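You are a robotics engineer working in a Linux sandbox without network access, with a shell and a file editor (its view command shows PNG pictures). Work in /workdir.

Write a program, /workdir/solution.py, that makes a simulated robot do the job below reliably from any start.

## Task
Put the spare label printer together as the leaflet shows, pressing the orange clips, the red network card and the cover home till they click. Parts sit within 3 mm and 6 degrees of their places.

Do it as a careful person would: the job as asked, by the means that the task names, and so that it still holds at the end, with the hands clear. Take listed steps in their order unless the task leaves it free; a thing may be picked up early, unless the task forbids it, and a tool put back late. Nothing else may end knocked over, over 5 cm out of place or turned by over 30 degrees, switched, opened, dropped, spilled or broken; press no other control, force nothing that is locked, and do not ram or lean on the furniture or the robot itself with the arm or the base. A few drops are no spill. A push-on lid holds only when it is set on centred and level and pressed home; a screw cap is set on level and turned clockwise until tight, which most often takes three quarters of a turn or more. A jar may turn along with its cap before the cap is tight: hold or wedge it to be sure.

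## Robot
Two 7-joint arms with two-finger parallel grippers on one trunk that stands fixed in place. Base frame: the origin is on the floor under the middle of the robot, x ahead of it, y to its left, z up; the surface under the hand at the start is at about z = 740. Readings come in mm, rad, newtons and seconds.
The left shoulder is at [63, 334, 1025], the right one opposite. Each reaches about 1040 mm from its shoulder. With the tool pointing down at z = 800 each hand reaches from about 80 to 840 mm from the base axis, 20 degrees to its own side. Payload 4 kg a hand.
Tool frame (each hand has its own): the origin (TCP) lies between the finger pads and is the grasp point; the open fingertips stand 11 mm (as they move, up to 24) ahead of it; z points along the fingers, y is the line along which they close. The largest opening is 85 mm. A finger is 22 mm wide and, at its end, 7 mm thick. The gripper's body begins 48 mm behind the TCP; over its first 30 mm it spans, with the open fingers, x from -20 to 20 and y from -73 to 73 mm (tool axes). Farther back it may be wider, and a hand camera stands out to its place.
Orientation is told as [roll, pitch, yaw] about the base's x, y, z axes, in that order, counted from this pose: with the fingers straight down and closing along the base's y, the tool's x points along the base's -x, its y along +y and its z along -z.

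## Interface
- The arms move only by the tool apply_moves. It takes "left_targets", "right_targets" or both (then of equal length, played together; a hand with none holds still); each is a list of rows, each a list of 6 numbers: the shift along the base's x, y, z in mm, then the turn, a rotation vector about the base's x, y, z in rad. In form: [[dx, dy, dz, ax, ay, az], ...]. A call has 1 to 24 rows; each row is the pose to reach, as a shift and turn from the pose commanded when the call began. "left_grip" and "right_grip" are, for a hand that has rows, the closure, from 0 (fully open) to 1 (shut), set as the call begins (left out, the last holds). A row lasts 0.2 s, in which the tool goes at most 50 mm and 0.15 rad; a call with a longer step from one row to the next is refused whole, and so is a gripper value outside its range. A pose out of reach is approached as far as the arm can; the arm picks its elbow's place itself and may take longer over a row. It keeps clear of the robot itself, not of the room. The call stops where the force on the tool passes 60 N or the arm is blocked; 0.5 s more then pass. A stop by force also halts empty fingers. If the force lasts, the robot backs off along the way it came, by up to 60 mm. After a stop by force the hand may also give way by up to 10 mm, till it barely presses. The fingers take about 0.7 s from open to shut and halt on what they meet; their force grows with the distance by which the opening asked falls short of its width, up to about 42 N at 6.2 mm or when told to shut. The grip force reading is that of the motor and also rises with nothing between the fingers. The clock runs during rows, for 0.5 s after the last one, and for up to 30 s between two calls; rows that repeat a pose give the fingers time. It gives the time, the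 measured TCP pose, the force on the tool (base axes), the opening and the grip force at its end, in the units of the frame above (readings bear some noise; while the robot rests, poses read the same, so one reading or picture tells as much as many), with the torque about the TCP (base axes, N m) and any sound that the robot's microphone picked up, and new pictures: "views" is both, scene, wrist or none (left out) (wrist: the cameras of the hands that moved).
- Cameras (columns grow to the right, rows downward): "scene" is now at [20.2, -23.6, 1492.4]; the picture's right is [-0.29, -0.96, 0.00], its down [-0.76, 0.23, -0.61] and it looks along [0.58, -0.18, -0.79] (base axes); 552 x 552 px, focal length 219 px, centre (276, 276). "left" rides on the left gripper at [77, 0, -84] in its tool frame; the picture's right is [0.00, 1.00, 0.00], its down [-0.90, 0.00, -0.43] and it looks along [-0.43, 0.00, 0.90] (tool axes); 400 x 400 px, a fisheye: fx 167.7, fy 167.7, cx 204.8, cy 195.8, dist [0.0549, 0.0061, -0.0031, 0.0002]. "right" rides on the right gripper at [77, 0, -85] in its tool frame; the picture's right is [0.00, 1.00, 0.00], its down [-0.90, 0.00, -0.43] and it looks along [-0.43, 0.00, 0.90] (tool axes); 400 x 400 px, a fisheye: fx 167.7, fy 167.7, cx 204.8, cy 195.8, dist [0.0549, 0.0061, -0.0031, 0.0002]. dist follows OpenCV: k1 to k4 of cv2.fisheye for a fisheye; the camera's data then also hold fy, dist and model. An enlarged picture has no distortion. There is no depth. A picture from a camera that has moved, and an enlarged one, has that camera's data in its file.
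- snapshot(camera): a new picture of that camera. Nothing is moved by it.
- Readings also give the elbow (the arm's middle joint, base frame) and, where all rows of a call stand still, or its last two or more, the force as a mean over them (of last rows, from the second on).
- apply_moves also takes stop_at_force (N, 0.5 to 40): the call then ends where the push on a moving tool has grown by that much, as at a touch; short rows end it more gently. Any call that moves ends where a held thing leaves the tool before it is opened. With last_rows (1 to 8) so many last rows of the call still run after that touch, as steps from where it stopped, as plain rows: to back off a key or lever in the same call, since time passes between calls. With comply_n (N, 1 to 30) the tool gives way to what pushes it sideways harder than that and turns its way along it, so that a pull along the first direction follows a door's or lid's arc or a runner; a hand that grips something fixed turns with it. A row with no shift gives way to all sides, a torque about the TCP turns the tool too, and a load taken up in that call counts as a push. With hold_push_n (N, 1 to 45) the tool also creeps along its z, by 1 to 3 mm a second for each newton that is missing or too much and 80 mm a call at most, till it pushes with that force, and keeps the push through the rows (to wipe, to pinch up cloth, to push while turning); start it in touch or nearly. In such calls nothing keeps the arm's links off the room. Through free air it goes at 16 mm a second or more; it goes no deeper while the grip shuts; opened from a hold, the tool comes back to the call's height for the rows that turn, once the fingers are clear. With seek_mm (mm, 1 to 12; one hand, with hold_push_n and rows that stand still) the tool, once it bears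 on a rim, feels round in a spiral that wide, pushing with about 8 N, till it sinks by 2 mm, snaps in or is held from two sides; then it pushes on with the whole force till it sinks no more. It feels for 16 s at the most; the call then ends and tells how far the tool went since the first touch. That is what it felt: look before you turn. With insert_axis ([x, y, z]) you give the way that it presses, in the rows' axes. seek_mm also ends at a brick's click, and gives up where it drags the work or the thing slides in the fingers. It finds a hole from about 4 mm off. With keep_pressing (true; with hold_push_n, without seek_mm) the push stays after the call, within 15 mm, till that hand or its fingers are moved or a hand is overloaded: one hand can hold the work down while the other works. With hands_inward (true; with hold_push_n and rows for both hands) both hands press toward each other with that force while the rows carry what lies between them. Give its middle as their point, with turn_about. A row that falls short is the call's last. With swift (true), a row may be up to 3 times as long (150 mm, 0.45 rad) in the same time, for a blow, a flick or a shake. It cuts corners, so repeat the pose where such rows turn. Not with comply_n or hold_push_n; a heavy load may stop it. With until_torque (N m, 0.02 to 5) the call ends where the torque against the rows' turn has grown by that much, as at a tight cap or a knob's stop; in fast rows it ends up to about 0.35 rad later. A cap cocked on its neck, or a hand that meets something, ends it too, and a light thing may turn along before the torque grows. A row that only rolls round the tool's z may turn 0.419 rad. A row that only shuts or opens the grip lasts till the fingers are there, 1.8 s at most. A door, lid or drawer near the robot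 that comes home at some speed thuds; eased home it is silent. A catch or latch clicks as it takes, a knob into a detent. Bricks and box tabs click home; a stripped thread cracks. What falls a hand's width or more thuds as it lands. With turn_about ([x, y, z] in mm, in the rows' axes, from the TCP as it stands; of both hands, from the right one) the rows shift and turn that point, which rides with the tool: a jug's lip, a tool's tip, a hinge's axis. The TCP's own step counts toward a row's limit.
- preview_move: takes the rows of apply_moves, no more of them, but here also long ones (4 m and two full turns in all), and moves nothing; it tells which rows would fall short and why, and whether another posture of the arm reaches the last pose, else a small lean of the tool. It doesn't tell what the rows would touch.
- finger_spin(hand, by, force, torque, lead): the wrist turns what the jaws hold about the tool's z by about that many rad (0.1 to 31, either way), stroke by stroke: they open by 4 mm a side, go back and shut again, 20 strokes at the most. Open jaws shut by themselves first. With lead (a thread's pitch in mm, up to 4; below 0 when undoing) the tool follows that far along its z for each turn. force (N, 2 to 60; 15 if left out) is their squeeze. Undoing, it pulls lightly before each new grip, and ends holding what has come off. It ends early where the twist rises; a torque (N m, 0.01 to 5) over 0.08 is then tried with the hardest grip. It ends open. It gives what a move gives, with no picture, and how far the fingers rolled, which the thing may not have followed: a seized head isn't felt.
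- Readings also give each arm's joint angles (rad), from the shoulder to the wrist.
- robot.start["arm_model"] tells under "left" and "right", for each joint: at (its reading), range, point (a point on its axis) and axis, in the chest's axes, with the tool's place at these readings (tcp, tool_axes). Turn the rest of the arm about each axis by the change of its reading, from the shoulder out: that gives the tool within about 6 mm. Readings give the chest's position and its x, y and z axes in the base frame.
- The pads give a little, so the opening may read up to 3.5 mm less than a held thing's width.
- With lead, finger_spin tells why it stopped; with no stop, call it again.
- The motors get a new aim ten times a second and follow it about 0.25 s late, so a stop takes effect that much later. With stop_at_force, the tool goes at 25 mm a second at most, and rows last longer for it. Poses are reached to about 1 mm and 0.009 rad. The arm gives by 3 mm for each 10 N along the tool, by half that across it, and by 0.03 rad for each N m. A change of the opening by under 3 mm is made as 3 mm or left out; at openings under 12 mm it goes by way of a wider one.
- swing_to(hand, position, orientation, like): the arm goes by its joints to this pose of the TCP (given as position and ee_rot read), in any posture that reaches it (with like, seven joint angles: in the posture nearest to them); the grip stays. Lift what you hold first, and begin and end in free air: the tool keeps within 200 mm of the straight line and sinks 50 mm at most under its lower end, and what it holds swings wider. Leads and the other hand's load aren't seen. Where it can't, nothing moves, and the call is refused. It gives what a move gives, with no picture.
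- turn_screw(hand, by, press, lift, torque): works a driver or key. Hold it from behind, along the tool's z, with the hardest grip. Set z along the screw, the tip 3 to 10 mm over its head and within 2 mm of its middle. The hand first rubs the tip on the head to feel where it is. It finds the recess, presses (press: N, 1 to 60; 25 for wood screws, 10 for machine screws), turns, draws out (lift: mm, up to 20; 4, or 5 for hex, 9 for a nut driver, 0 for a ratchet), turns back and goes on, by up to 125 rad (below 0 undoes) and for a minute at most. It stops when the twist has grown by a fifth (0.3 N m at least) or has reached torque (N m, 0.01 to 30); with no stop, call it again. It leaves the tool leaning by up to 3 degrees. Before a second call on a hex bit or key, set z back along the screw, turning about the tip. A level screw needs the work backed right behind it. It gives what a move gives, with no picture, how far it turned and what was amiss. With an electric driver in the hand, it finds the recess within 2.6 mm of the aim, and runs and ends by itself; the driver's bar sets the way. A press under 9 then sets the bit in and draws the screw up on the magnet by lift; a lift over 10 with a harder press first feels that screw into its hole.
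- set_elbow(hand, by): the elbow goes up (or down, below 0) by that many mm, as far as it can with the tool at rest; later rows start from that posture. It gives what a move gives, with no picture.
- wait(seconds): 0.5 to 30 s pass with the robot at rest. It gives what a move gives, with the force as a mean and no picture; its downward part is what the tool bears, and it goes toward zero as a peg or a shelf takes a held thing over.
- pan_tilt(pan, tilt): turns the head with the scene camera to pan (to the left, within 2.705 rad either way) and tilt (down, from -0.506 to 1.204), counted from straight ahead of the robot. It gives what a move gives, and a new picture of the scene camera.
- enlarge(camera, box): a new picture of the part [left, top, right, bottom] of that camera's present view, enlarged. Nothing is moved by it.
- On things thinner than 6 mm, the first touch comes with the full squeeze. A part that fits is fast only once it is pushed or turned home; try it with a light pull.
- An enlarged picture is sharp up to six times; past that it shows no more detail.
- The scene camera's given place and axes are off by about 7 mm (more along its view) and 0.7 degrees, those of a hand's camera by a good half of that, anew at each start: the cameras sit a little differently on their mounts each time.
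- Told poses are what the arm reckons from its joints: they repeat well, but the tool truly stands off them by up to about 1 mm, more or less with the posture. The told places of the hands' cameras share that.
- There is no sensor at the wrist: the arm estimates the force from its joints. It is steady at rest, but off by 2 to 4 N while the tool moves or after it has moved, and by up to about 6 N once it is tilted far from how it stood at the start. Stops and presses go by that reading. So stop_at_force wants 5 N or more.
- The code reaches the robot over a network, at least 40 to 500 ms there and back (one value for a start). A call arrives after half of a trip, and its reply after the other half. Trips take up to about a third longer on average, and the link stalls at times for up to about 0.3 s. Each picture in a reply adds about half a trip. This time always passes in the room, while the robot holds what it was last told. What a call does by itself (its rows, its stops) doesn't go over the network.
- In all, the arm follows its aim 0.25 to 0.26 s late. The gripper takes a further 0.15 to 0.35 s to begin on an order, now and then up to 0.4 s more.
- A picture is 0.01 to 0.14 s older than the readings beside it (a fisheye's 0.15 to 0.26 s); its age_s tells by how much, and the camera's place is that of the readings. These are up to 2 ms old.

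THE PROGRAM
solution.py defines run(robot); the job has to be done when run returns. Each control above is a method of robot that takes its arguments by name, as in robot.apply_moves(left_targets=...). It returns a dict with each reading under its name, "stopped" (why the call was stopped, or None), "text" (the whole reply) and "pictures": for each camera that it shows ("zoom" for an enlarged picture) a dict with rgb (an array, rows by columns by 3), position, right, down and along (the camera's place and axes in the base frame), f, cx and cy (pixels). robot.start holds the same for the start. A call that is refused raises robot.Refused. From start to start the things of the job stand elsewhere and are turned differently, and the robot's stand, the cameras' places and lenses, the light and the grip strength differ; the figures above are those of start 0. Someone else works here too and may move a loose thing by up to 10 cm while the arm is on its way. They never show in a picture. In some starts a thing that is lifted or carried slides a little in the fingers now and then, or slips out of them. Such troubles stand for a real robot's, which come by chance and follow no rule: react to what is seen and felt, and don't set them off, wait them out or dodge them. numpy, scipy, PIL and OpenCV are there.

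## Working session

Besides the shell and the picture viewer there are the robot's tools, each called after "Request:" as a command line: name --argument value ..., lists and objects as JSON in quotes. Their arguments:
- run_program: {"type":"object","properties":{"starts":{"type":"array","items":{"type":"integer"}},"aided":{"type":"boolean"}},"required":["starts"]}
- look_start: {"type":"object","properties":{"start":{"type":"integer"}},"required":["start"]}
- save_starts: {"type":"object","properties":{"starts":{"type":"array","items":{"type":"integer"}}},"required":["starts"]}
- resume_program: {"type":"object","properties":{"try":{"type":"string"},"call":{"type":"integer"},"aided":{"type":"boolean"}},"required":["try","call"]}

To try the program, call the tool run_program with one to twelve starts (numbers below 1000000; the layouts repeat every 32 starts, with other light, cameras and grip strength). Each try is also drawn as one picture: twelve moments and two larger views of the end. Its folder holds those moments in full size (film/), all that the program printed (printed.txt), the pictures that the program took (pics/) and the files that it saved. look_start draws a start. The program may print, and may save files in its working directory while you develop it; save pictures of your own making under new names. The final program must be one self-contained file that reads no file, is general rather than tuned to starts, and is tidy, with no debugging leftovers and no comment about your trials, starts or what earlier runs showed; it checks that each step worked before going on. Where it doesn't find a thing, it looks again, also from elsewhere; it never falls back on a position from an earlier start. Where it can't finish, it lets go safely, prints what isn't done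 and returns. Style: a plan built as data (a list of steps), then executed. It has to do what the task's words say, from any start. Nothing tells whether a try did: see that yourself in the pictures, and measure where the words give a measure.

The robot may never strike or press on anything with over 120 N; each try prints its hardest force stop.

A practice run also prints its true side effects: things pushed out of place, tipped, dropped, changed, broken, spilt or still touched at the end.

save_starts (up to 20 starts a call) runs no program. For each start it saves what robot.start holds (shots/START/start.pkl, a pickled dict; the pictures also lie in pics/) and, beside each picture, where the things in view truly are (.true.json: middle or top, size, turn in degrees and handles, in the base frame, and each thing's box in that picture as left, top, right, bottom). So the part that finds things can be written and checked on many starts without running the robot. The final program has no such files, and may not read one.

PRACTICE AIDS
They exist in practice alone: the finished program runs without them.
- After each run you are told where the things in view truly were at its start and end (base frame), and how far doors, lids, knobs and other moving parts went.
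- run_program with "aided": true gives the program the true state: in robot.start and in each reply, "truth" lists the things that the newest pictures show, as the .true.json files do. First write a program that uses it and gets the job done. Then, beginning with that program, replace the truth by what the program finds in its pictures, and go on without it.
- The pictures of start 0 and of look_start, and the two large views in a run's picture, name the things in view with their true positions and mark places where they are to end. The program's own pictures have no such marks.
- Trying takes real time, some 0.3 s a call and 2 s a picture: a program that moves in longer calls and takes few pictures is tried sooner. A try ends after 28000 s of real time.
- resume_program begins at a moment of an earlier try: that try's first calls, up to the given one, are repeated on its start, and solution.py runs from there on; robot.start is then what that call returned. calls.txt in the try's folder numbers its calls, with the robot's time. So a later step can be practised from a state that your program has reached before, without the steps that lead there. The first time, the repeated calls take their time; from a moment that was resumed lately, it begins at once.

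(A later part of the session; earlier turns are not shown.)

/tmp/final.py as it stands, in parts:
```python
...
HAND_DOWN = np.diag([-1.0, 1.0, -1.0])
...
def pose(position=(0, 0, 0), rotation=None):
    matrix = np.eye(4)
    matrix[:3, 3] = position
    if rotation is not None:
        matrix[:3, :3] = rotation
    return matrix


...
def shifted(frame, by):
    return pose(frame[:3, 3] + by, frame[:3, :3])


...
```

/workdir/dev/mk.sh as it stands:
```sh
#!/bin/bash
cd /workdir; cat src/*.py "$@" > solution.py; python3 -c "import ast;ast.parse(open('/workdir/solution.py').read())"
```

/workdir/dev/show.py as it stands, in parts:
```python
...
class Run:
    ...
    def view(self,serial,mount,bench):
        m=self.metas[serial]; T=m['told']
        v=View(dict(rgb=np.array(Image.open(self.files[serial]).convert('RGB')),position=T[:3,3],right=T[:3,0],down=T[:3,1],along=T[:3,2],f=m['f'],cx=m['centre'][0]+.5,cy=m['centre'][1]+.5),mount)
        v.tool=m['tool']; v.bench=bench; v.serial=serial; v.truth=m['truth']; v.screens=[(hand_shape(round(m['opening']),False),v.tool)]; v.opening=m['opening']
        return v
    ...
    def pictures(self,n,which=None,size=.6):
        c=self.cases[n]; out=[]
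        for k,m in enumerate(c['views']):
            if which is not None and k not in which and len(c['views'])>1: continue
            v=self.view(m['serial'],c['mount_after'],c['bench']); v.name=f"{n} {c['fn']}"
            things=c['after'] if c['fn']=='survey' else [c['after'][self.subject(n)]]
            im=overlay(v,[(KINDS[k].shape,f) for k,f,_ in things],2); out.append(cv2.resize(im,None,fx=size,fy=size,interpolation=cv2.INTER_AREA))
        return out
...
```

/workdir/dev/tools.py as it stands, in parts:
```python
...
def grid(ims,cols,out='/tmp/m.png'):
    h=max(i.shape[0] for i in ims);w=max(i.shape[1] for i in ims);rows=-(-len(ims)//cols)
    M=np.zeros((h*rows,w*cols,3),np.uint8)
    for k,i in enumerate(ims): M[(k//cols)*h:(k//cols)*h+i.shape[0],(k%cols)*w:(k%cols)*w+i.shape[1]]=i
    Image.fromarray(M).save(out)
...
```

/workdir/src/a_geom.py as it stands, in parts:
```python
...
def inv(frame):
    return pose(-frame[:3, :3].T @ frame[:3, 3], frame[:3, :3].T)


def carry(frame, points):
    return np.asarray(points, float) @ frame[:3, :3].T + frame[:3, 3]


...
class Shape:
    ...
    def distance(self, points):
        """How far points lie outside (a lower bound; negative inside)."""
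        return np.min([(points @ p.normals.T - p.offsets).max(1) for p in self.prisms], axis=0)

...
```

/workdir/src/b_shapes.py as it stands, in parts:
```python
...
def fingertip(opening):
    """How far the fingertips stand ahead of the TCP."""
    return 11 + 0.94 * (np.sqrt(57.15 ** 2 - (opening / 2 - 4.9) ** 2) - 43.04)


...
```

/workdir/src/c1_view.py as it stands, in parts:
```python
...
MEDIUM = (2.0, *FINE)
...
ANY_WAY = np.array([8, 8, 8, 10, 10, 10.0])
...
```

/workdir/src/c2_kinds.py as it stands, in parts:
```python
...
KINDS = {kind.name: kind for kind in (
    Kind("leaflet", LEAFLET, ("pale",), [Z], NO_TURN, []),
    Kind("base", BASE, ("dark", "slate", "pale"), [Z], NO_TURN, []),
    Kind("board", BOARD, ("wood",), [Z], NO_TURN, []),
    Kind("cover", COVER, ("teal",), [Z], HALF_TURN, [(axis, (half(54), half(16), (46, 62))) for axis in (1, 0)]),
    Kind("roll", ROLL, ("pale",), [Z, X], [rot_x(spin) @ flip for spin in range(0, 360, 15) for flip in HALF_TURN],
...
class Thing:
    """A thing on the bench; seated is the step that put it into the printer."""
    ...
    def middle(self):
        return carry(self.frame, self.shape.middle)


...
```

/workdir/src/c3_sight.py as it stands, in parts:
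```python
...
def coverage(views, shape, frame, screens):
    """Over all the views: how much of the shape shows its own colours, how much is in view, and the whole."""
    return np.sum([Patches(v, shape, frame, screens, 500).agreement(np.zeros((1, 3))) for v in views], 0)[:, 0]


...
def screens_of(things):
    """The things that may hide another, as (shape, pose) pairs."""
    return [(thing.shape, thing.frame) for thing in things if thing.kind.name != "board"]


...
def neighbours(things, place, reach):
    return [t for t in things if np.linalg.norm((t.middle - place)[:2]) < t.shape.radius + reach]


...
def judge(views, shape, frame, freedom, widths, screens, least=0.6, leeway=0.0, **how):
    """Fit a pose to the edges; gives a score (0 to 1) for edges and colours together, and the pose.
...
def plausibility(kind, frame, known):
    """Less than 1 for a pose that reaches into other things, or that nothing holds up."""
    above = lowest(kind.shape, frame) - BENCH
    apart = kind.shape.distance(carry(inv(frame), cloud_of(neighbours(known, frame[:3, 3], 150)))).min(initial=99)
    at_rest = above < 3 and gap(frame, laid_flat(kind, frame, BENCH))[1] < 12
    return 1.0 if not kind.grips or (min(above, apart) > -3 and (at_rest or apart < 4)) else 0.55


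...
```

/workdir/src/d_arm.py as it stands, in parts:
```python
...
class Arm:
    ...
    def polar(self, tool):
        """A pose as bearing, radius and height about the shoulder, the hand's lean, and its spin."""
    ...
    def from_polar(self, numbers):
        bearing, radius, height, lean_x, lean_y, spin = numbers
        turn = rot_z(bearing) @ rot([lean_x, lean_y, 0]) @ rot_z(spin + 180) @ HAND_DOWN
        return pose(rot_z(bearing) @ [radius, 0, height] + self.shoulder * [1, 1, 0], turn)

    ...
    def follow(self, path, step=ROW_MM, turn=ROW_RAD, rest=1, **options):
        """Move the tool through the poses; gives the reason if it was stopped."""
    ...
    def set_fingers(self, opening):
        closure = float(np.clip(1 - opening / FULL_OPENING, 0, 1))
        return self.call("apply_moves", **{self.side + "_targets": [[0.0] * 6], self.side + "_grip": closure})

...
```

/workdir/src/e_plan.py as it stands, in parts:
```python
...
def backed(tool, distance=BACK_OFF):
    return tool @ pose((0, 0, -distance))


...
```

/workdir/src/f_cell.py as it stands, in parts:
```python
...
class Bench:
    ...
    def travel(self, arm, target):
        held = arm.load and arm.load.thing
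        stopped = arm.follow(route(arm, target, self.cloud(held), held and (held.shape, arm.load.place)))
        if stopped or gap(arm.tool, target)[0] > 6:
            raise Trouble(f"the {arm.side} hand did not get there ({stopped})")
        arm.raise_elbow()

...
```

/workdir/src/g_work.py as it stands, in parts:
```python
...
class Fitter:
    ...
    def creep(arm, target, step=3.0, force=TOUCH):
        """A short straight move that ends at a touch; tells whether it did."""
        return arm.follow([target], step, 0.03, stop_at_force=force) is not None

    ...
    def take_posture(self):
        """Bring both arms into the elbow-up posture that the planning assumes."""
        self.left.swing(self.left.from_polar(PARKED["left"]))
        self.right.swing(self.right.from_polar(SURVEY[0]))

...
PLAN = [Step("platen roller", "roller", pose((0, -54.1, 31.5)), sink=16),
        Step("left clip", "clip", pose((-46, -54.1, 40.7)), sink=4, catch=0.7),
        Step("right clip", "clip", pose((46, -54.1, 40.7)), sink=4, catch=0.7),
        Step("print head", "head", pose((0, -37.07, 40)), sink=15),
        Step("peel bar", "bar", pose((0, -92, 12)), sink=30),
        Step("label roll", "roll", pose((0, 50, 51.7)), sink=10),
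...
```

View /tmp/m.png

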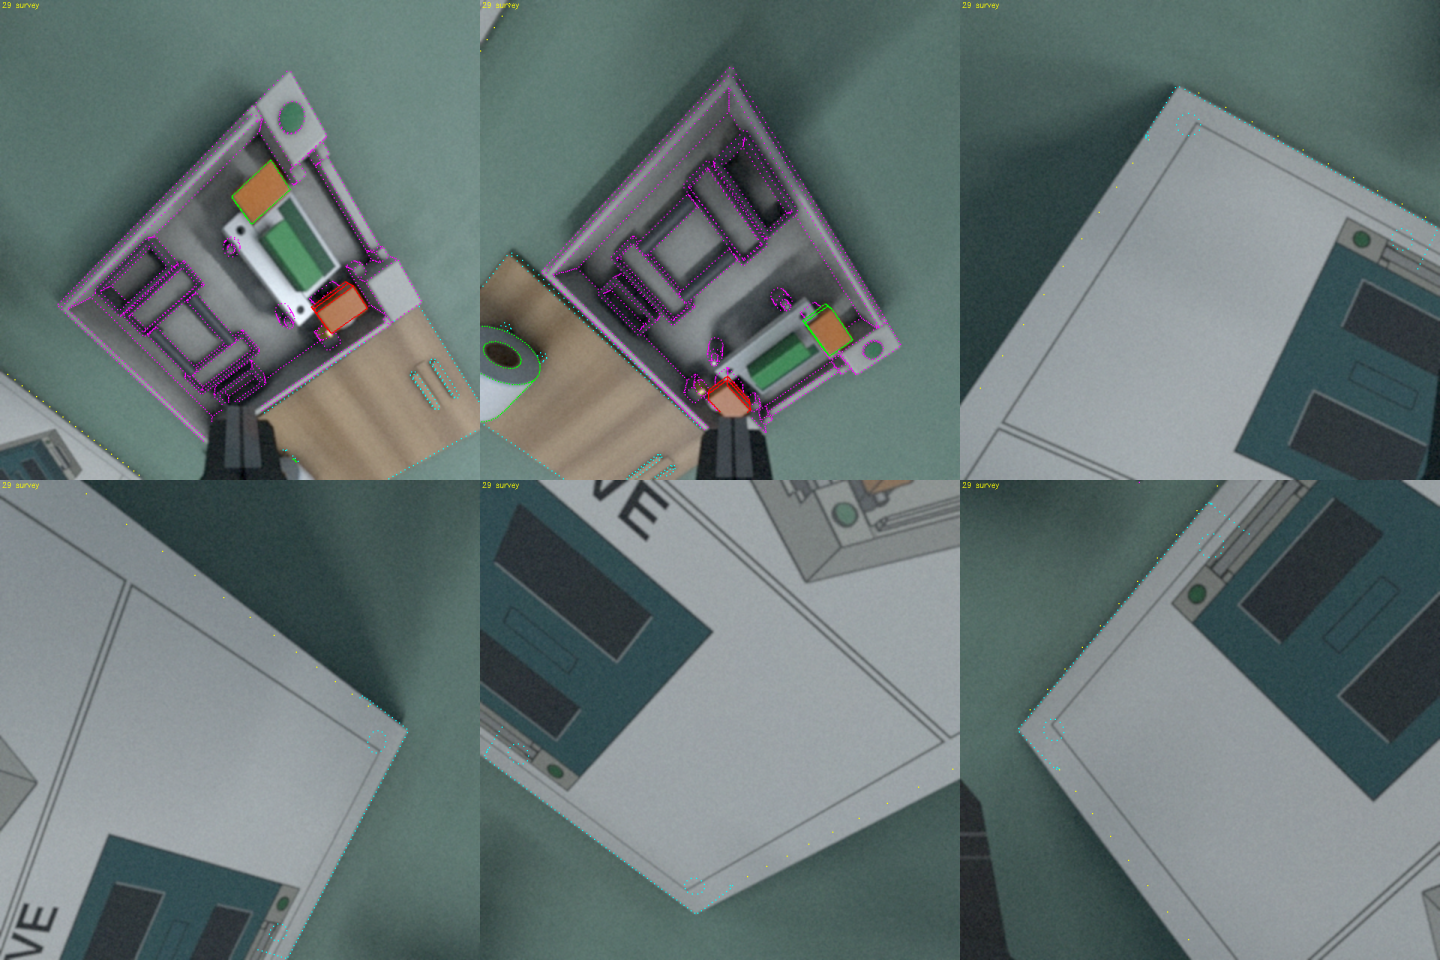

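```bash
cd /workdir && export OMP_NUM_THREADS=1 OPENBLAS_NUM_THREADS=1 && python3 - <<'E'
exec(open('dev/show.py').read().split("if __name__")[0])
r=Run('032_start67'); print(len(r.cases[41]['views']),len(r.cases[44]['views']))
ims=r.pictures(41,[32,34,35])+r.pictures(44,[32,34,35]); grid(ims,3)
E
cat src/b_shapes.py; cat src/d_arm.py
```

```text
36 36
# ---------------------------------------------------------------------------
# The things of the job. Printer axes: x to its right, y to its rear, z up.
# Each part is drawn the way it sits in the printer.
# ---------------------------------------------------------------------------
PRINT = 0.05
FLOOR = 12.0


def mirrored(span, side):
    return tuple(sorted((side * span[0], side * span[1])))


def walls(colour, x, y, z, thickness=3.0):
    inner = (x[0] + thickness, x[1] - thickness)
    return [box(colour, (x[0], inner[0]), y, z), box(colour, (inner[1], x[1]), y, z),
            box(colour, inner, (y[0], y[0] + thickness), z), box(colour, inner, (y[1] - thickness, y[1]), z)]


def base_prisms():
    prisms = [box("grey", half(100), half(140), (0, 3.6)),
              box("grey", half(168), half(208), (3.6, FLOOR)),
              box("grey", half(152), (96, 104), (FLOOR, 43)),
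              box("grey", half(160), (96, 99.7), (43, 50.4)),
              box("grey", half(72), (-104, -97.8), (FLOOR, 23.2)),
              rod("green", 2, (65.1, -92.2), 7.3, (42, 44.5), 20),
              rod("yellow", 0, (-37.6, 31.5), 7, (-65.6, -60.5)),
              box("dark", (-76, -65.6), (-42.7, -30.2), (FLOOR, 37)),
              *walls("dark", half(19.2, -62), half(43.2, 50), (FLOOR, 29.2)),
              *walls("dark", half(25.3, 62), half(57.3, 50), (FLOOR, 35.2))]
    for side in (-1, 1):
        fork = half(13.9, 46 * side)
        prisms += [box("grey", mirrored((76, 84), side), (-79.3, 104), (FLOOR, 43)),
                   box("grey", mirrored((76, 80), side), (-75.5, 96), (43, 50.4)),
                   box("grey", mirrored((44.8, 84), side), (-104, -79.3), (FLOOR, 42)),
                   box("grey", mirrored((36, 44.8), side), (-104, -97.6), (FLOOR, 29.2)),
                   box("grey", mirrored((36, 44.8), side), (-86.3, -79.3), (FLOOR, 29.2)),
                   box("dark", fork, (-65, -57.55), (FLOOR, 44.3)),
                   box("dark", fork, (-57.55, -50.7), (FLOOR, 28.5)),
                   box("dark", fork, (-50.7, -43.2), (FLOOR, 44.3)),
                   rod("dark", 2, (33 * side, -20), 5.8, (FLOOR, 40), 12),
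                   rod("steel", 2, (33 * side, -20), 2.45, (40, 54), 8),
                   rod("dark", 0, (50 + 22 * side, 25.8), 4.8, half(49.6), 12),
                   *walls("dark", half(23.2, 36.5 * side), half(67.3, 50), (FLOOR, 20.2))]
    return prisms


BASE = Shape(base_prisms(), 3.0, 6.0)
BOARD = Shape([box("wood", half(160), half(250), (0, 7))]
              + [box("wood", half(50), half(4.5, y), (7, 12)) for y in (-110, -90)]
              + [box("wood", half(60), half(6, y), (7, 12)) for y in (57, 93)], 5.0, 8.0)
LEAFLET = Shape([Prism("sheet", [(-96.5, 0), (53, 265), (96.5, 0)], 0, -210, 210)], 8.0, 14.0)
ROLLER = Shape([rod("dark", 0, (0, 0), 7.9, half(71.2)), rod("grey", 0, (0, 0), 8.7, (-65.2, -60.1)),
                rod("steel", 0, (0, 0), 2.95, (-60.1, -35.6), 10), rod("steel", 0, (0, 0), 2.95, (35.6, 59.5), 10)],
               1.5, 2.5)
CLIP = Shape([Prism("orange", [(-14.5, 6.5), (14.5, 6.5), (14.5, 15.1), (14.15, 15.95), (13.3, 16.3), (-13.3, 16.3),
                               (-14.15, 15.95), (-14.5, 15.1)], 0, *half(19.3), rounded=True),
              *walls("skirt", half(19.7), half(29), (0, 6.5), 2.3)], 1.0, 2.5)
HEAD = Shape([box("steel", half(82), (9.4, 25), (0, 5.8)), box("steel", half(60), (-25, 9.4), (0, 5.8)),
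              box("green", half(43.8), half(15.8, 5), (5.8, 21.4)),
              box("pine", half(56), (-22, -10.1), (5.8, 5.8 + PRINT))]
             + [rod("bore", 2, (x, 17.05), 3.1, (-PRINT, 5.8 + PRINT), 12) for x in (-33.1, 33.1)], 1.5, 3.0)
BAR = Shape([box("dark", half(0.5), half(0.5), (0, 0.6)), box("dark", half(87.8), half(9.9), (0.6, 22.4)),
             Prism("steel", [(-4.95, 22.4), (4.95, 22.4), (4.95, 26.5), (3.3, 28), (-3.3, 28), (-4.95, 26.5)], 0,
                   *half(86))], 1.5, 3.0)
ROLL = Shape([rod("paper", 0, (0, 0), 29, half(52), 32), rod("bore", 0, (0, 0), 13.4, half(52 + 2 * PRINT))], 2.0, 4.0)
GUIDE = Shape([box("blue", (-8, 8), half(60), (0, 12)),
               Prism("blue", [(-30, 12), (30, 12), (30, 42), (18, 54), (-18, 54), (-30, 42)], 0, -8, -2)], 1.5, 3.0)
CARD = Shape([box("red", half(12), half(36), (0, 51.7)), box("yellow", half(12 + 2 * PRINT), half(28), (0.8, 8.8))],
             1.2, 2.5)
BATTERY = Shape([box(colour, half(18), half(50), z) for colour, z in
                 (("dark", (0, 39.8)), ("yellow", (39.8, 50)), ("dark", (50, 55.2)))], 1.5, 3.0)
COVER = Shape([box("teal", half(167.4), half(182.4), (0, 45.5)), box("teal", half(54.2), half(15.4), (45.5, 62.2))]
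              + [box("pane", half(99.8), half(44.8, y), (45.5, 45.5 + PRINT)) for y in (-50, 50)], 3.0, 7.0)


def fingertip(opening):
    """How far the fingertips stand ahead of the TCP."""
    return 11 + 0.94 * (np.sqrt(57.15 ** 2 - (opening / 2 - 4.9) ** 2) - 43.04)


def link(a, b, width, depth):
    a, b = np.array(a, float), np.array(b, float)
    along = unit(b - a) * width / 2
    side = along[::-1] * [1, -1]
    return Prism("hand", [a - along + side, b + along + side, b + along - side, a - along - side], 0, *half(depth))


HAND_BODY = [Prism("hand", [(-20, -47), (20, -47), (43, -80), (38, -97), (-38, -97), (-43, -80)], 0, -19, 19),
             rod("hand", 2, (0, 0), 39, (-150, -95), 10), rod("hand", 2, (0, 0), 47, (-340, -150), 10),
             box("hand", (-55, -30), half(34), (-126, -84)), box("hand", (40, 84), half(92), (-180, -126))]
HAND_CAMERA = box("hand", (40, 101), half(28), (-126, -81))


@functools.lru_cache(maxsize=None)
def hand_shape(opening, with_camera=True):
    inner, tip = opening / 2, fingertip(opening)
    prisms = HAND_BODY + [HAND_CAMERA] * with_camera
    for side in (-1, 1):
        flip = np.array([side, 1])
        back = [(inner + 7.5, tip - 6), (inner + 11, tip - 6), (inner + 13.7, tip - 13),
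                (inner + 13.7, tip - 40), (inner + 7.5, tip - 40)]
        knuckle = [(inner + 1, tip - 37.5), (inner + 14, tip - 37.5), (inner + 33, tip - 45),
                   (inner + 33, tip - 56), (inner + 1, tip - 52)]
        prisms += [box("hand", half(22), mirrored((inner, inner + 7.5), side), (tip - 37.5, tip)),
                   Prism("hand", back * flip, 0, *half(15)), Prism("hand", knuckle * flip, 0, *half(28)),
                   link(flip * (inner + 26, tip - 52), flip * (63, -70 - opening / 4), 14, 15),
                   link(flip * (inner + 7.5, tip - 46), flip * (13, -85), 13, 38)]
    return Shape(prisms, 4.0, 7.0)


# ---------------------------------------------------------------------------
# One arm with its gripper and camera
# ---------------------------------------------------------------------------
FULL_OPENING = 85.0
ROW_MM, ROW_RAD = 45.0, 0.14
# How far (rad) an arm may swing out to its own side, where the furniture stands
MOST_OUTWARD = 1.05


class Trouble(Exception):
    """A step went wrong; the message says what was seen or felt."""


class Arm:
    def __init__(self, robot, side):
        self.robot, self.side = robot, side
        self.reading = robot.start
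        self.sounds, self.moved = "", False
        self.mount = np.eye(4)
        self.wide_picture = robot.start["pictures"][side]
        self.bench, self.load = None, None
        self.camera_on_tool = inv(self.tool) @ View(self.wide_picture).told
        model = robot.start["arm_model"][side]
        points = np.array(model["point"] + [model["tcp"]]) + robot.start["chest position"]
        self.shoulder = np.r_[points[0, :2], points[1, 2]]
        self.lengths = np.linalg.norm(np.diff(points[[1, 3, 5, 7]], axis=0), axis=1)
        self.limits = np.array(model["range"])
        self.signs, turned = np.zeros(7), np.eye(3)
        for joint, (axis, angle) in enumerate(zip(np.array(model["axis"]), model["at"])):
            self.signs[joint] = np.sign((turned.T @ axis)[1 if joint % 2 else 2])
            turned = rot(axis * angle) @ turned
        self.tool_at_zero = turned.T @ self.tool[:3, :3]

    # -- readings ----------------------------------------------------------
    @property
    def tool(self):
        turn = Rotation.from_euler("xyz", self.reading[self.side + "_ee_rot"]).as_matrix()
        return pose(self.reading[self.side + "_position"], turn @ HAND_DOWN)

    @property
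    def opening(self):
        return self.reading[self.side + "_opening"]

    def call(self, control, **arguments):
        self.reading, self.moved = getattr(self.robot, control)(**arguments), control != "wait"
        self.sounds += str(self.reading.get("heard", ""))
        if "left the tool" in (self.reading["stopped"] or "") and self.load:
            raise Trouble(f"the {self.load.thing.kind.name} slipped out of the fingers")
        return self.reading["stopped"]

    # -- reach ---------------------------------------------------------------
    def posture(self, tools):
        """Joint angles, elbow up, for an array of tool poses; NaN where the wrist is too far."""
        upper, fore, hand = self.lengths
        wrist = tools[:, :3, 3] - hand * tools[:, :3, 2] - self.shoulder
        span = np.linalg.norm(wrist, axis=1)
        with np.errstate(invalid="ignore"):
            elbow = np.arccos((span ** 2 - upper ** 2 - fore ** 2) / (2 * upper * fore))
        swing = np.arctan2(wrist[:, 1], wrist[:, 0])
        lean = np.arccos(wrist[:, 2] / span) - np.arctan2(fore * np.sin(elbow), upper + fore * np.cos(elbow))
        forearm = Rotation.from_euler("ZY", np.c_[swing, np.nan_to_num(lean + elbow)]).as_matrix()
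        rest = forearm.transpose(0, 2, 1) @ tools[:, :3, :3] @ self.tool_at_zero.T
        return self.signs * np.c_[swing, lean, 0 * swing, elbow, np.arctan2(rest[:, 1, 2], rest[:, 0, 2]),
                                  np.arccos(np.clip(rest[:, 2, 2], -1, 1)), np.arctan2(rest[:, 2, 1], -rest[:, 2, 0])]

    def ease(self, tools):
        """How far (rad) the joints stay inside their comfortable range; negative out of reach."""
        joints = self.posture(np.reshape(tools, (-1, 4, 4)))
        room = np.minimum(joints - self.limits[:, 0], self.limits[:, 1] - joints) - [1, 0.2, 0, 0.15, 1.2, 0.1, 0.25]
        room[:, 0] = np.minimum(room[:, 0], joints[:, 0] + MOST_OUTWARD)
        room[:, 5] = np.minimum(room[:, 5], np.abs(joints[:, 5]) - 0.15)
        return np.nan_to_num(room.min(1), nan=-1.0)

    def polar(self, tool):
        """A pose as bearing, radius and height about the shoulder, the hand's lean, and its spin."""
        offset = tool[:3, 3] - self.shoulder
        bearing = heading(offset)
        local = rot_z(-bearing) @ tool[:3, :3]
        axis = np.cross(-UP, local[:, 2])
        lean = unit(axis) * np.arctan2(np.linalg.norm(axis), -local[2, 2])
        spin = heading(rot(-lean) @ local[:, 0])
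        joint = np.degrees(self.posture(tool[None])[0, 6] * self.signs[6])
        if abs(spin + joint) > 180:
            spin -= 360 * np.sign(spin + joint)
        return np.r_[bearing, np.hypot(*offset[:2]), tool[2, 3], lean[:2], spin]

    def from_polar(self, numbers):
        bearing, radius, height, lean_x, lean_y, spin = numbers
        turn = rot_z(bearing) @ rot([lean_x, lean_y, 0]) @ rot_z(spin + 180) @ HAND_DOWN
        return pose(rot_z(bearing) @ [radius, 0, height] + self.shoulder * [1, 1, 0], turn)

    def arc(self, start, end):
        """Poses from start to end round the shoulder, the wrist turning the way that its stops allow."""
        a, b = self.polar(start), self.polar(end)
        length = np.abs(b - a) @ [0.2, 0.02, 0.02, 7, 7, 0.13]
        return [self.from_polar(a + (b - a) * share) for share in np.linspace(0, 1, int(length) + 3)[1:]]

    # -- moves -----------------------------------------------------------------
    def follow(self, path, step=ROW_MM, turn=ROW_RAD, rest=1, **options):
        """Move the tool through the poses; gives the reason if it was stopped."""
        poses = [self.tool]
        for target in path:
            start = poses[-1]
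            distance, angle = gap(start, target)
            count = max(1, int(np.ceil(max(distance / step, np.radians(angle) / turn))))
            poses += [between(start, target, (i + 1) / count) for i in range(count)]
        poses += [poses[-1]] * rest
        for first in range(0, len(poses) - 1, 24):
            origin = poses[first]
            rows = [np.r_[p[:3, 3] - origin[:3, 3], rotvec(p[:3, :3] @ origin[:3, :3].T)].tolist()
                    for p in poses[first + 1:first + 25]]
            stopped = self.call("apply_moves", **{self.side + "_targets": rows}, **options)
            if stopped:
                return stopped
        return None

    def swing(self, tool):
        angles = Rotation.from_matrix(tool[:3, :3] @ HAND_DOWN).as_euler("xyz")
        return self.call("swing_to", hand=self.side, position=tool[:3, 3].tolist(), orientation=angles.tolist(),
                         like=self.posture(tool[None])[0].tolist())

    def raise_elbow(self):
        if abs(self.reading[self.side + "_joint angles"][2]) > 0.3:
            self.call("set_elbow", hand=self.side, by=300)

    def set_fingers(self, opening):
        closure = float(np.clip(1 - opening / FULL_OPENING, 0, 1))
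        return self.call("apply_moves", **{self.side + "_targets": [[0.0] * 6], self.side + "_grip": closure})

    def press(self, force, **options):
        """Push straight down with this force."""
        return self.call("apply_moves", **{self.side + "_targets": [[0.0] * 6] * 12},
                         hold_push_n=force, insert_axis=[0, 0, -1], **options)

    # -- camera ----------------------------------------------------------------
    def enlarge(self, frame_box):
        """An enlarged picture, taken at rest; the camera's place is reckoned from the tool's."""
        if self.moved:
            self.call("wait", seconds=0.5)
        reply = self.robot.enlarge(camera=self.side, box=list(map(float, frame_box)))
        self.sounds += str(reply.get("heard", ""))
        view = View(reply["pictures"]["zoom"], self.mount)
        view.told[:3, 3] = carry(self.tool, self.camera_on_tool[:3, 3])
        view.tool, view.bench = self.tool, self.bench
        view.screens = [(hand_shape(round(self.opening), False), self.tool)]
        return view

    def pixels_of(self, points, tool=None):
        """Where points fall in the camera's wide picture, with the tool here or at the given pose."""
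        camera = (self.tool if tool is None else tool) @ self.camera_on_tool @ self.mount
        return View(self.wide_picture).pixels(carry(inv(camera), points))

    def close_up(self, points, margin=6):
        """An enlarged picture that holds the points."""
        pixels = self.pixels_of(points)
        low = np.clip(pixels.min(0) - margin, 35, 310)
        high = np.clip(pixels.max(0) + margin, low + 30, 350)
        return self.enlarge([*low, *high])
```

View /tmp/m.png

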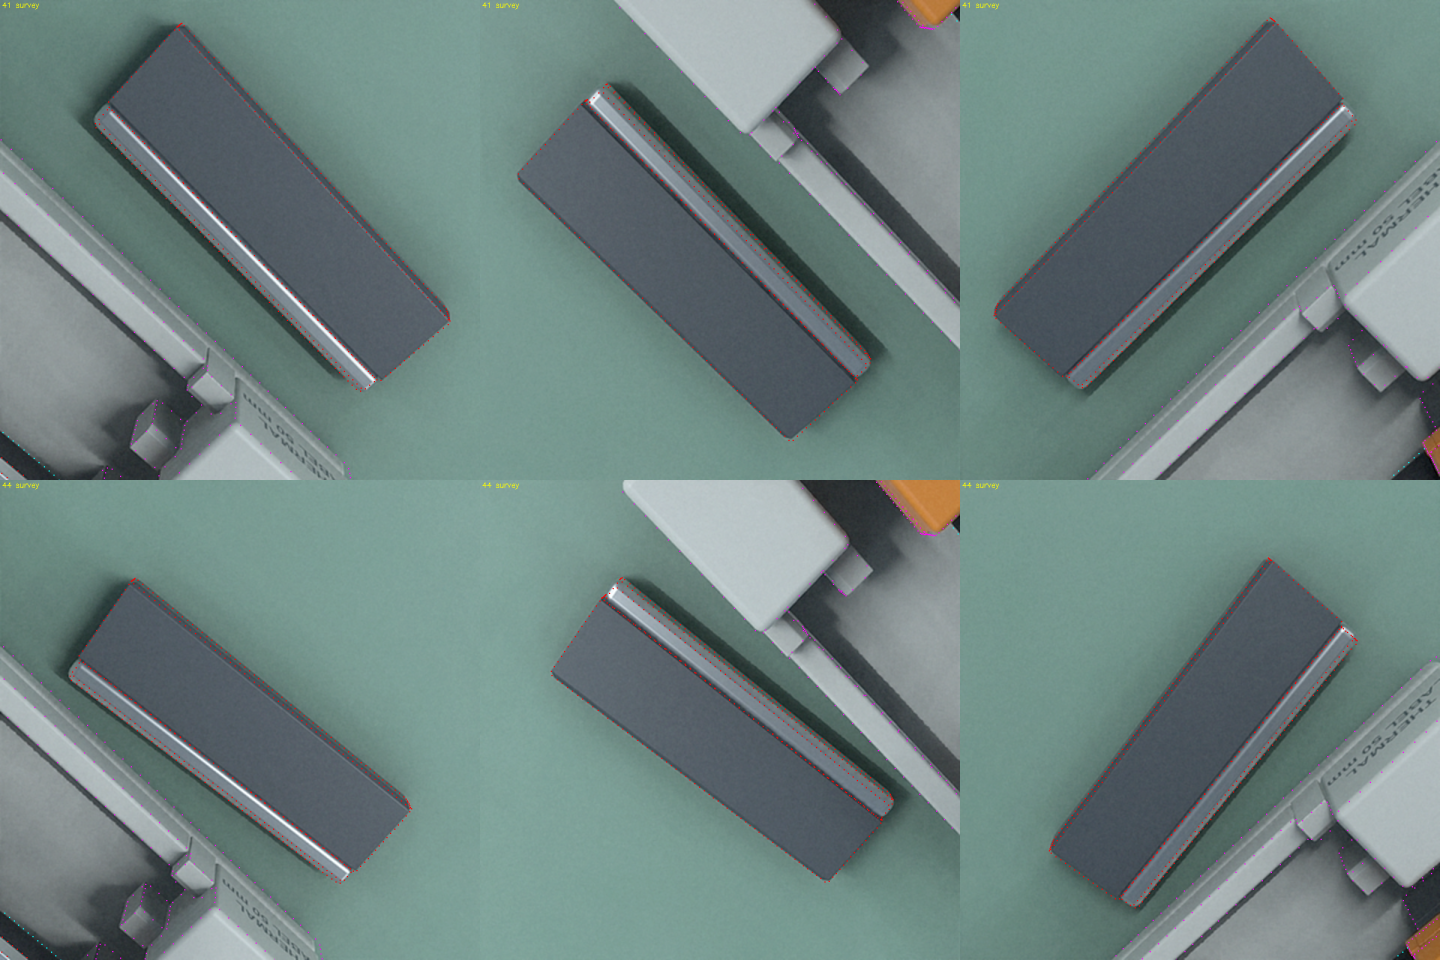

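```bash
cd /workdir && cat > dev/drag_exp.py <<'E'


def note(*a): pass
def run(robot):
    F = Fitter(robot, PLAN); F.take_posture(); arm = F.right; b = F.bench
    def true(name):
        r = robot.snapshot(camera='right')
        return [(np.round(t['centre'], 1).tolist(), t.get('turn')) for t in r['truth'] if t['name'] == name]
    first = {t['name']: t for t in robot.start['truth']}
    for name, top, forces in (('network card', 752, (4, 8)), ('print head', 761.4, (6,)), ('bearing clip', 756.3, (6,))):
        c = np.array(first[name]['centre'], float)
        for force in forces:
            numbers = arm.polar(pose(np.r_[c[:2], top + fingertip(0)], HAND_DOWN))
            tool = arm.from_polar(np.r_[numbers[:5], 0])
            b.travel(arm, backed(tool, 40)); arm.set_fingers(0)
            before = true(name)
            F.creep(arm, backed(tool, -4), 1.5)
            t0 = arm.tool
            d = tool[:3, 0] * 30
            s = arm.follow([shifted(arm.tool, d)], 3, hold_push_n=force)
            moved = arm.tool[:3, 3] - t0[:3, 3]
            f = arm.reading['right_wrist_force']
            arm.follow([backed(arm.tool, 40)], 6)
            after = true(name)
            print(name, force, s, 'tool', moved.round(1), f, before, after)
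            c = np.array(min(after, key=lambda a: np.linalg.norm(np.array(a[0]) - c))[0])
E
dev/mk.sh dev/drag_exp.py
```

```text
(no output)
```

Request:
run_program --starts '[2]' --aided true

```text
start 2: the program crashed; ended at 27 s after 4 calls; force stops 0; side effects: none; picture: runs/033_start2/film.png
truly, at the start (base frame, mm): spare printer base middle [602.0, -287.0, 767.0], turned -91.0 degrees; platen roller middle [516.0, -99.0, 757.0], turned 1.0 degrees; print head middle [414.0, -326.0, 751.0], turned 7.0 degrees; peel bar middle [430.0, -48.0, 754.0], turned 29.0 degrees; narrow label roll middle [691.0, -99.0, 777.0], turned 1.0 degrees; roll guide middle [376.0, 52.0, 767.0], turned -48.0 degrees; roll guide middle [819.0, -12.0, 767.0], turned -174.0 degrees; battery pack middle [756.0, -446.0, 768.0], turned 106.0 degrees; bearing clip middle [749.0, -286.0, 748.0], turned 157.0 degrees; bearing clip middle [576.0, -412.0, 748.0], turned 72.0 degrees; network card middle [726.0, 59.0, 746.0], turned 106.0 degrees; spare printer cover middle [612.0, -648.0, 771.0], turned -146.0 degrees; thumb nut middle [515.0, 178.0, 748.0], turned 90.0 degrees; thumb nut middle [573.0, 178.0, 748.0], turned 90.0 degrees; thumb nut middle [515.0, 238.0, 748.0], turned 90.0 degrees; parts board middle [617.0, -100.0, 746.0], turned -89.0 degrees
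truly, at the end (base frame, mm): spare printer base middle [602.0, -287.0, 767.0], turned -91.0 degrees; platen roller middle [516.0, -99.0, 757.0], turned 1.0 degrees; print head middle [414.0, -326.0, 751.0], turned 7.0 degrees; peel bar middle [430.0, -48.0, 754.0], turned 29.0 degrees; narrow label roll middle [691.0, -99.0, 777.0], turned 1.0 degrees; roll guide middle [376.0, 52.0, 767.0], turned -48.0 degrees; roll guide middle [819.0, -12.0, 767.0], turned -174.0 degrees; battery pack middle [756.0, -446.0, 768.0], turned 106.0 degrees; bearing clip middle [749.0, -286.0, 748.0], turned 157.0 degrees; bearing clip middle [576.0, -412.0, 748.0], turned 72.0 degrees; network card middle [726.0, 59.0, 746.0], turned 106.0 degrees; spare printer cover middle [612.0, -648.0, 771.0], turned -146.0 degrees; parts board middle [617.0, -100.0, 746.0], turned -89.0 degrees; thumb nut middle [573.0, 178.0, 748.0], turned 90.0 degrees; end stop middle [690.0, 245.0, 766.0], turned -90.0 degrees; thumb nut middle [515.0, 178.0, 748.0], turned 90.0 degrees
Traceback (most recent call last):
  File "solution.py", line 2025, in run
    b.travel(arm, backed(tool, 40)); arm.set_fingers(0)
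    ~~~~~~~~^^^^^^^^^^^^^^^^^^^^^^^
  File "solution.py", line 1453, in travel
    raise Trouble(f"the {arm.side} hand did not get there ({stopped})")
<run_path>.Trouble: the right hand did not get there (None)
```

Request:
run_program --starts '[1]' --aided true

```text
start 1: the program ran to its end; ended at 90 s after 36 calls; force stops 0; side effects: none; picture: runs/034_start1/film.png
truly, at the start (base frame, mm): spare printer base middle [654.0, -310.0, 767.0], turned -104.0 degrees; platen roller middle [566.0, -99.0, 757.0], turned 6.0 degrees; print head middle [392.0, -341.0, 751.0], turned -39.0 degrees; peel bar middle [467.0, 26.0, 754.0], turned -89.0 degrees; narrow label roll middle [741.0, -85.0, 777.0], turned 6.0 degrees; roll guide middle [647.0, 89.0, 767.0], turned -128.0 degrees; roll guide middle [409.0, -61.0, 767.0], turned -138.0 degrees; battery pack middle [489.0, -542.0, 768.0], turned -132.0 degrees; bearing clip middle [497.0, -332.0, 748.0], turned -178.0 degrees; bearing clip middle [614.0, -454.0, 748.0], turned 16.0 degrees; network card middle [457.0, 118.0, 746.0], turned -134.0 degrees; spare printer cover middle [704.0, -659.0, 771.0], turned 96.0 degrees; thumb nut middle [515.0, 178.0, 748.0], turned 90.0 degrees; thumb nut middle [573.0, 178.0, 748.0], turned 90.0 degrees; thumb nut middle [515.0, 238.0, 748.0], turned 90.0 degrees
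truly, at the end (base frame, mm): spare printer base middle [688.0, -337.0, 767.0], turned -103.0 degrees; platen roller middle [566.0, -99.0, 757.0], turned 6.0 degrees; print head middle [422.0, -341.0, 751.0], turned -39.0 degrees; peel bar middle [467.0, 26.0, 754.0], turned -89.0 degrees; narrow label roll middle [741.0, -85.0, 777.0], turned 6.0 degrees; roll guide middle [647.0, 89.0, 767.0], turned -128.0 degrees; roll guide middle [409.0, -61.0, 767.0], turned -138.0 degrees; battery pack middle [489.0, -542.0, 768.0], turned -132.0 degrees; bearing clip middle [497.0, -332.0, 748.0], turned -178.0 degrees; bearing clip middle [642.0, -461.0, 748.0], turned 16.0 degrees; network card middle [497.0, 161.0, 746.0], turned -134.0 degrees; spare printer cover middle [704.0, -659.0, 771.0], turned 96.0 degrees; leaflet middle [919.0, -320.0, 873.0], turned -90.0 degrees; thumb nut middle [515.0, 238.0, 748.0], turned 90.0 degrees; guide rail middle [640.0, 355.0, 756.0], turned 0.0 degrees; thumb nut middle [573.0, 238.0, 748.0], turned 90.0 degrees
network card 4 None tool [19.9 22.   0. ] [-1.4, -1.0, 2.5] [([457.0, 118.0, 746.0], None)] [([477.0, 139.0, 746.0], None)]
network card 8 None tool [20.9 22.4 -0.1] [-1.6, -2.4, 7.8] [([477.0, 139.0, 746.0], None)] [([497.0, 161.0, 746.0], None)]
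print head 6 None tool [30.8 -1.1  0. ] [-0.1, 0.5, 6.9] [([392.0, -341.0, 751.0], None)] [([422.0, -341.0, 751.0], None)]
bearing clip 6 None tool [29.6 -6.5 -0.1] [-2.6, 0.3, 7.0] [([497.0, -332.0, 748.0], None), ([614.0, -454.0, 748.0], None)] [([497.0, -332.0, 748.0], None), ([642.0, -461.0, 748.0], None)]
```

```bash
cd /workdir && export OMP_NUM_THREADS=1 OPENBLAS_NUM_THREADS=1 && cat dev/sub.py dev/sv.py && grep -n "def distance" -A14 src/a_geom.py && sed -n '/^def fit(/,/^def fit_mount/p' src/c1_view.py && python3 - <<'E'
exec(open('dev/show.py').read().split("if __name__")[0])
r=Run('032_start66'); c=r.cases[29]
T=[Thing(KINDS[k],f) for k,f,s in c['after']]; h=[t for t in T if t.kind.name=='head'][0]; o=[t for t in T if t is not h]
V=[r.view(m['serial'],c['mount_after'],c['bench']) for m in c['views'][32:36]]
sc=screens_of(neighbours(o,h.middle,120))
print(coverage(V,h.shape,h.frame,sc), plausibility(h.kind,h.frame,o), judge(V,h.shape,h.frame,ANY_WAY,MEDIUM,sc,leeway=.2)[0])
for t in o: print(t.kind.name, t.shape.distance(carry(inv(t.frame),h.middle[None])).round(1), end='; ')
E
```

```text
def sub(f,a,b,c=1):
    s=open('/workdir/src/'+f).read(); assert a in s,(f,a); open('/workdir/src/'+f,'w').write(s.replace(a,b,c))
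def cut(f,a,z,new):
    s=open('/workdir/src/'+f).read(); i=s.index(a); j=s.index(z,i) if z else len(s); open('/workdir/src/'+f,'w').write(s[:i]+new+s[j:])
__name__='x'; exec(open('/workdir/dev/show.py').read())
def survey_case(a):
    """bench as the survey left it, its views, and the earlier round views"""
    name,n=a.split('.')[:2]; r=Run(name); c=r.cases[int(n)]; b,args=r.setup(int(n))
    V=[r.view(m['serial'],c['mount_after'],c['bench']) for m in c['views']]
    earlier=b.round_views; b.round_views=V[-4:]; b.area=c['area']; b.clutter=c['clutter']; b.things=[]
    for k,f,s in c['after']:
        t=Thing(KINDS[k],f); t.seated=next((p for p in PLAN if p.label==s),s); b.things.append(t)
        if k=='base': b.base=t
    truth=[t for v in V for t in v.truth or []]
    return b,V,earlier,truth,r
def parts(V,kind,f,scr):
    f2,sup=fit(V,kind.shape,f,(.3,)*6,FINE,scr)
    return f'sup {sup:.2f} like {likeness(V,kind.shape,f,scr,0.6):.2f} apart {apartness(V,kind.shape,f,scr):.2f}'
def colour_stats(V,kind,f,scr):
    import collections; out=collections.defaultdict(list)
    for v in V:
        P=Patches(v,kind.shape,f,scr,800); px=v.project(P.points); ok=P.open&v.shows(px)
        if not ok.any(): continue
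        logs=sample(v.logs(),px[ok][None])[0]-v.bench; up=unit(P.areas[ok])[:,2]>0.7
        for c in np.unique(P.colours[ok]):
            for u in (True,False):
                m=(P.colours[ok]==c)&(up==u)
                if m.sum()>10: out[str(c),'top' if u else 'side'].append(np.r_[np.median(chroma(logs[m])-NEUTRAL,0),np.median(logs[m].mean(1))])
    return {k:(np.round(np.median(x,0),2).tolist(),np.round(np.array(x)[:,2].min(),2),np.round(np.array(x)[:,2].max(),2)) for k,x in out.items()}
def trust_picture(v,shape,f,scr,size=400,zoom=None):
    """crop round the thing; edge points green where they found their edge, red where not"""
    px=v.project(carry(f,shape.corners)); lo,hi=px.min(0),px.max(0); mid=(lo+hi)/2; z=zoom or min(size/((hi-lo).max()+16),8)
    M=np.array([[z,0,size/2-z*mid[0]],[0,z,size/2-z*mid[1]]])
    im=cv2.warpAffine((255*(v.rgb/255.)**.65).astype(np.uint8),M,(size,size),flags=cv2.INTER_CUBIC)
    t=Trace(v,shape,f,1.0,scr)
    if len(t.points):
        _,w=t.pull(t.offsets(f),0.4)
        for p,x in zip(t.pixels@M[:,:2].T+M[:,2],w): cv2.circle(im,tuple(np.round(p).astype(int).tolist()),1,(int(255*(1-x)),int(255*x),0),-1)
    return im
164:    def distance(self, points):
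165-        """How far points lie outside (a lower bound; negative inside)."""
166-        return np.min([(points @ p.normals.T - p.offsets).max(1) for p in self.prisms], axis=0)
167-
168-    def hides(self, eye, points, slack=0.6):
169-        """Which of the points the shape hides from the eye."""
170-        rays = points - eye
171-        reach = 1 - slack / np.linalg.norm(rays, axis=1)
172-        hidden = np.zeros(len(points), bool)
173-        for prism in self.prisms:
174-            rate = prism.normals @ rays.T
175-            rate[np.abs(rate) < 1e-9] = 1e-9
176-            where = (prism.offsets - 0.02 - prism.normals @ eye)[:, None] / rate
177-            enter = np.where(rate < 0, where, 0).max(0)
178-            hidden |= enter < np.minimum(np.where(rate > 0, where, 1).min(0), reach)
def fit(views, shape, frame, freedom=ON_BENCH, widths=(2.0, 1.0, 0.5, 0.4), screens=(), axes=np.eye(3), pivot=None):
    """Refine a shape's pose on the edges in the views; gives the pose and its support (0 to 1).

    freedom holds how far it may be expected to shift along and turn about the axes, at the pivot.
    """
    placed = functools.partial(nudged, frame, carry(frame, shape.middle) if pivot is None else pivot, axes=axes)

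    def measure(values, width):
        traces = [Trace(v, shape, placed(values), 2.5 * width, screens) for v in views]
        return [(t, lambda x, t=t: t.offsets(placed(x))) for t in traces]

    values, support = settle(measure, 6, np.asarray(freedom, float), widths)
    return placed(values), support


def fit_mount(views, shape, frame, mount, widths, screens=()):
[0.05189734 0.05271815 0.19422889] 1.0 0.5512282869056649
base [145.7]; leaflet [-13.9]; board [312.1]; cover [200.1]; roll [366.5]; guide [710.3]; guide [448.1]; card [534.8]; clip [289.3]; clip [289.3]; battery [58.5]; bar [583.7]; 
```

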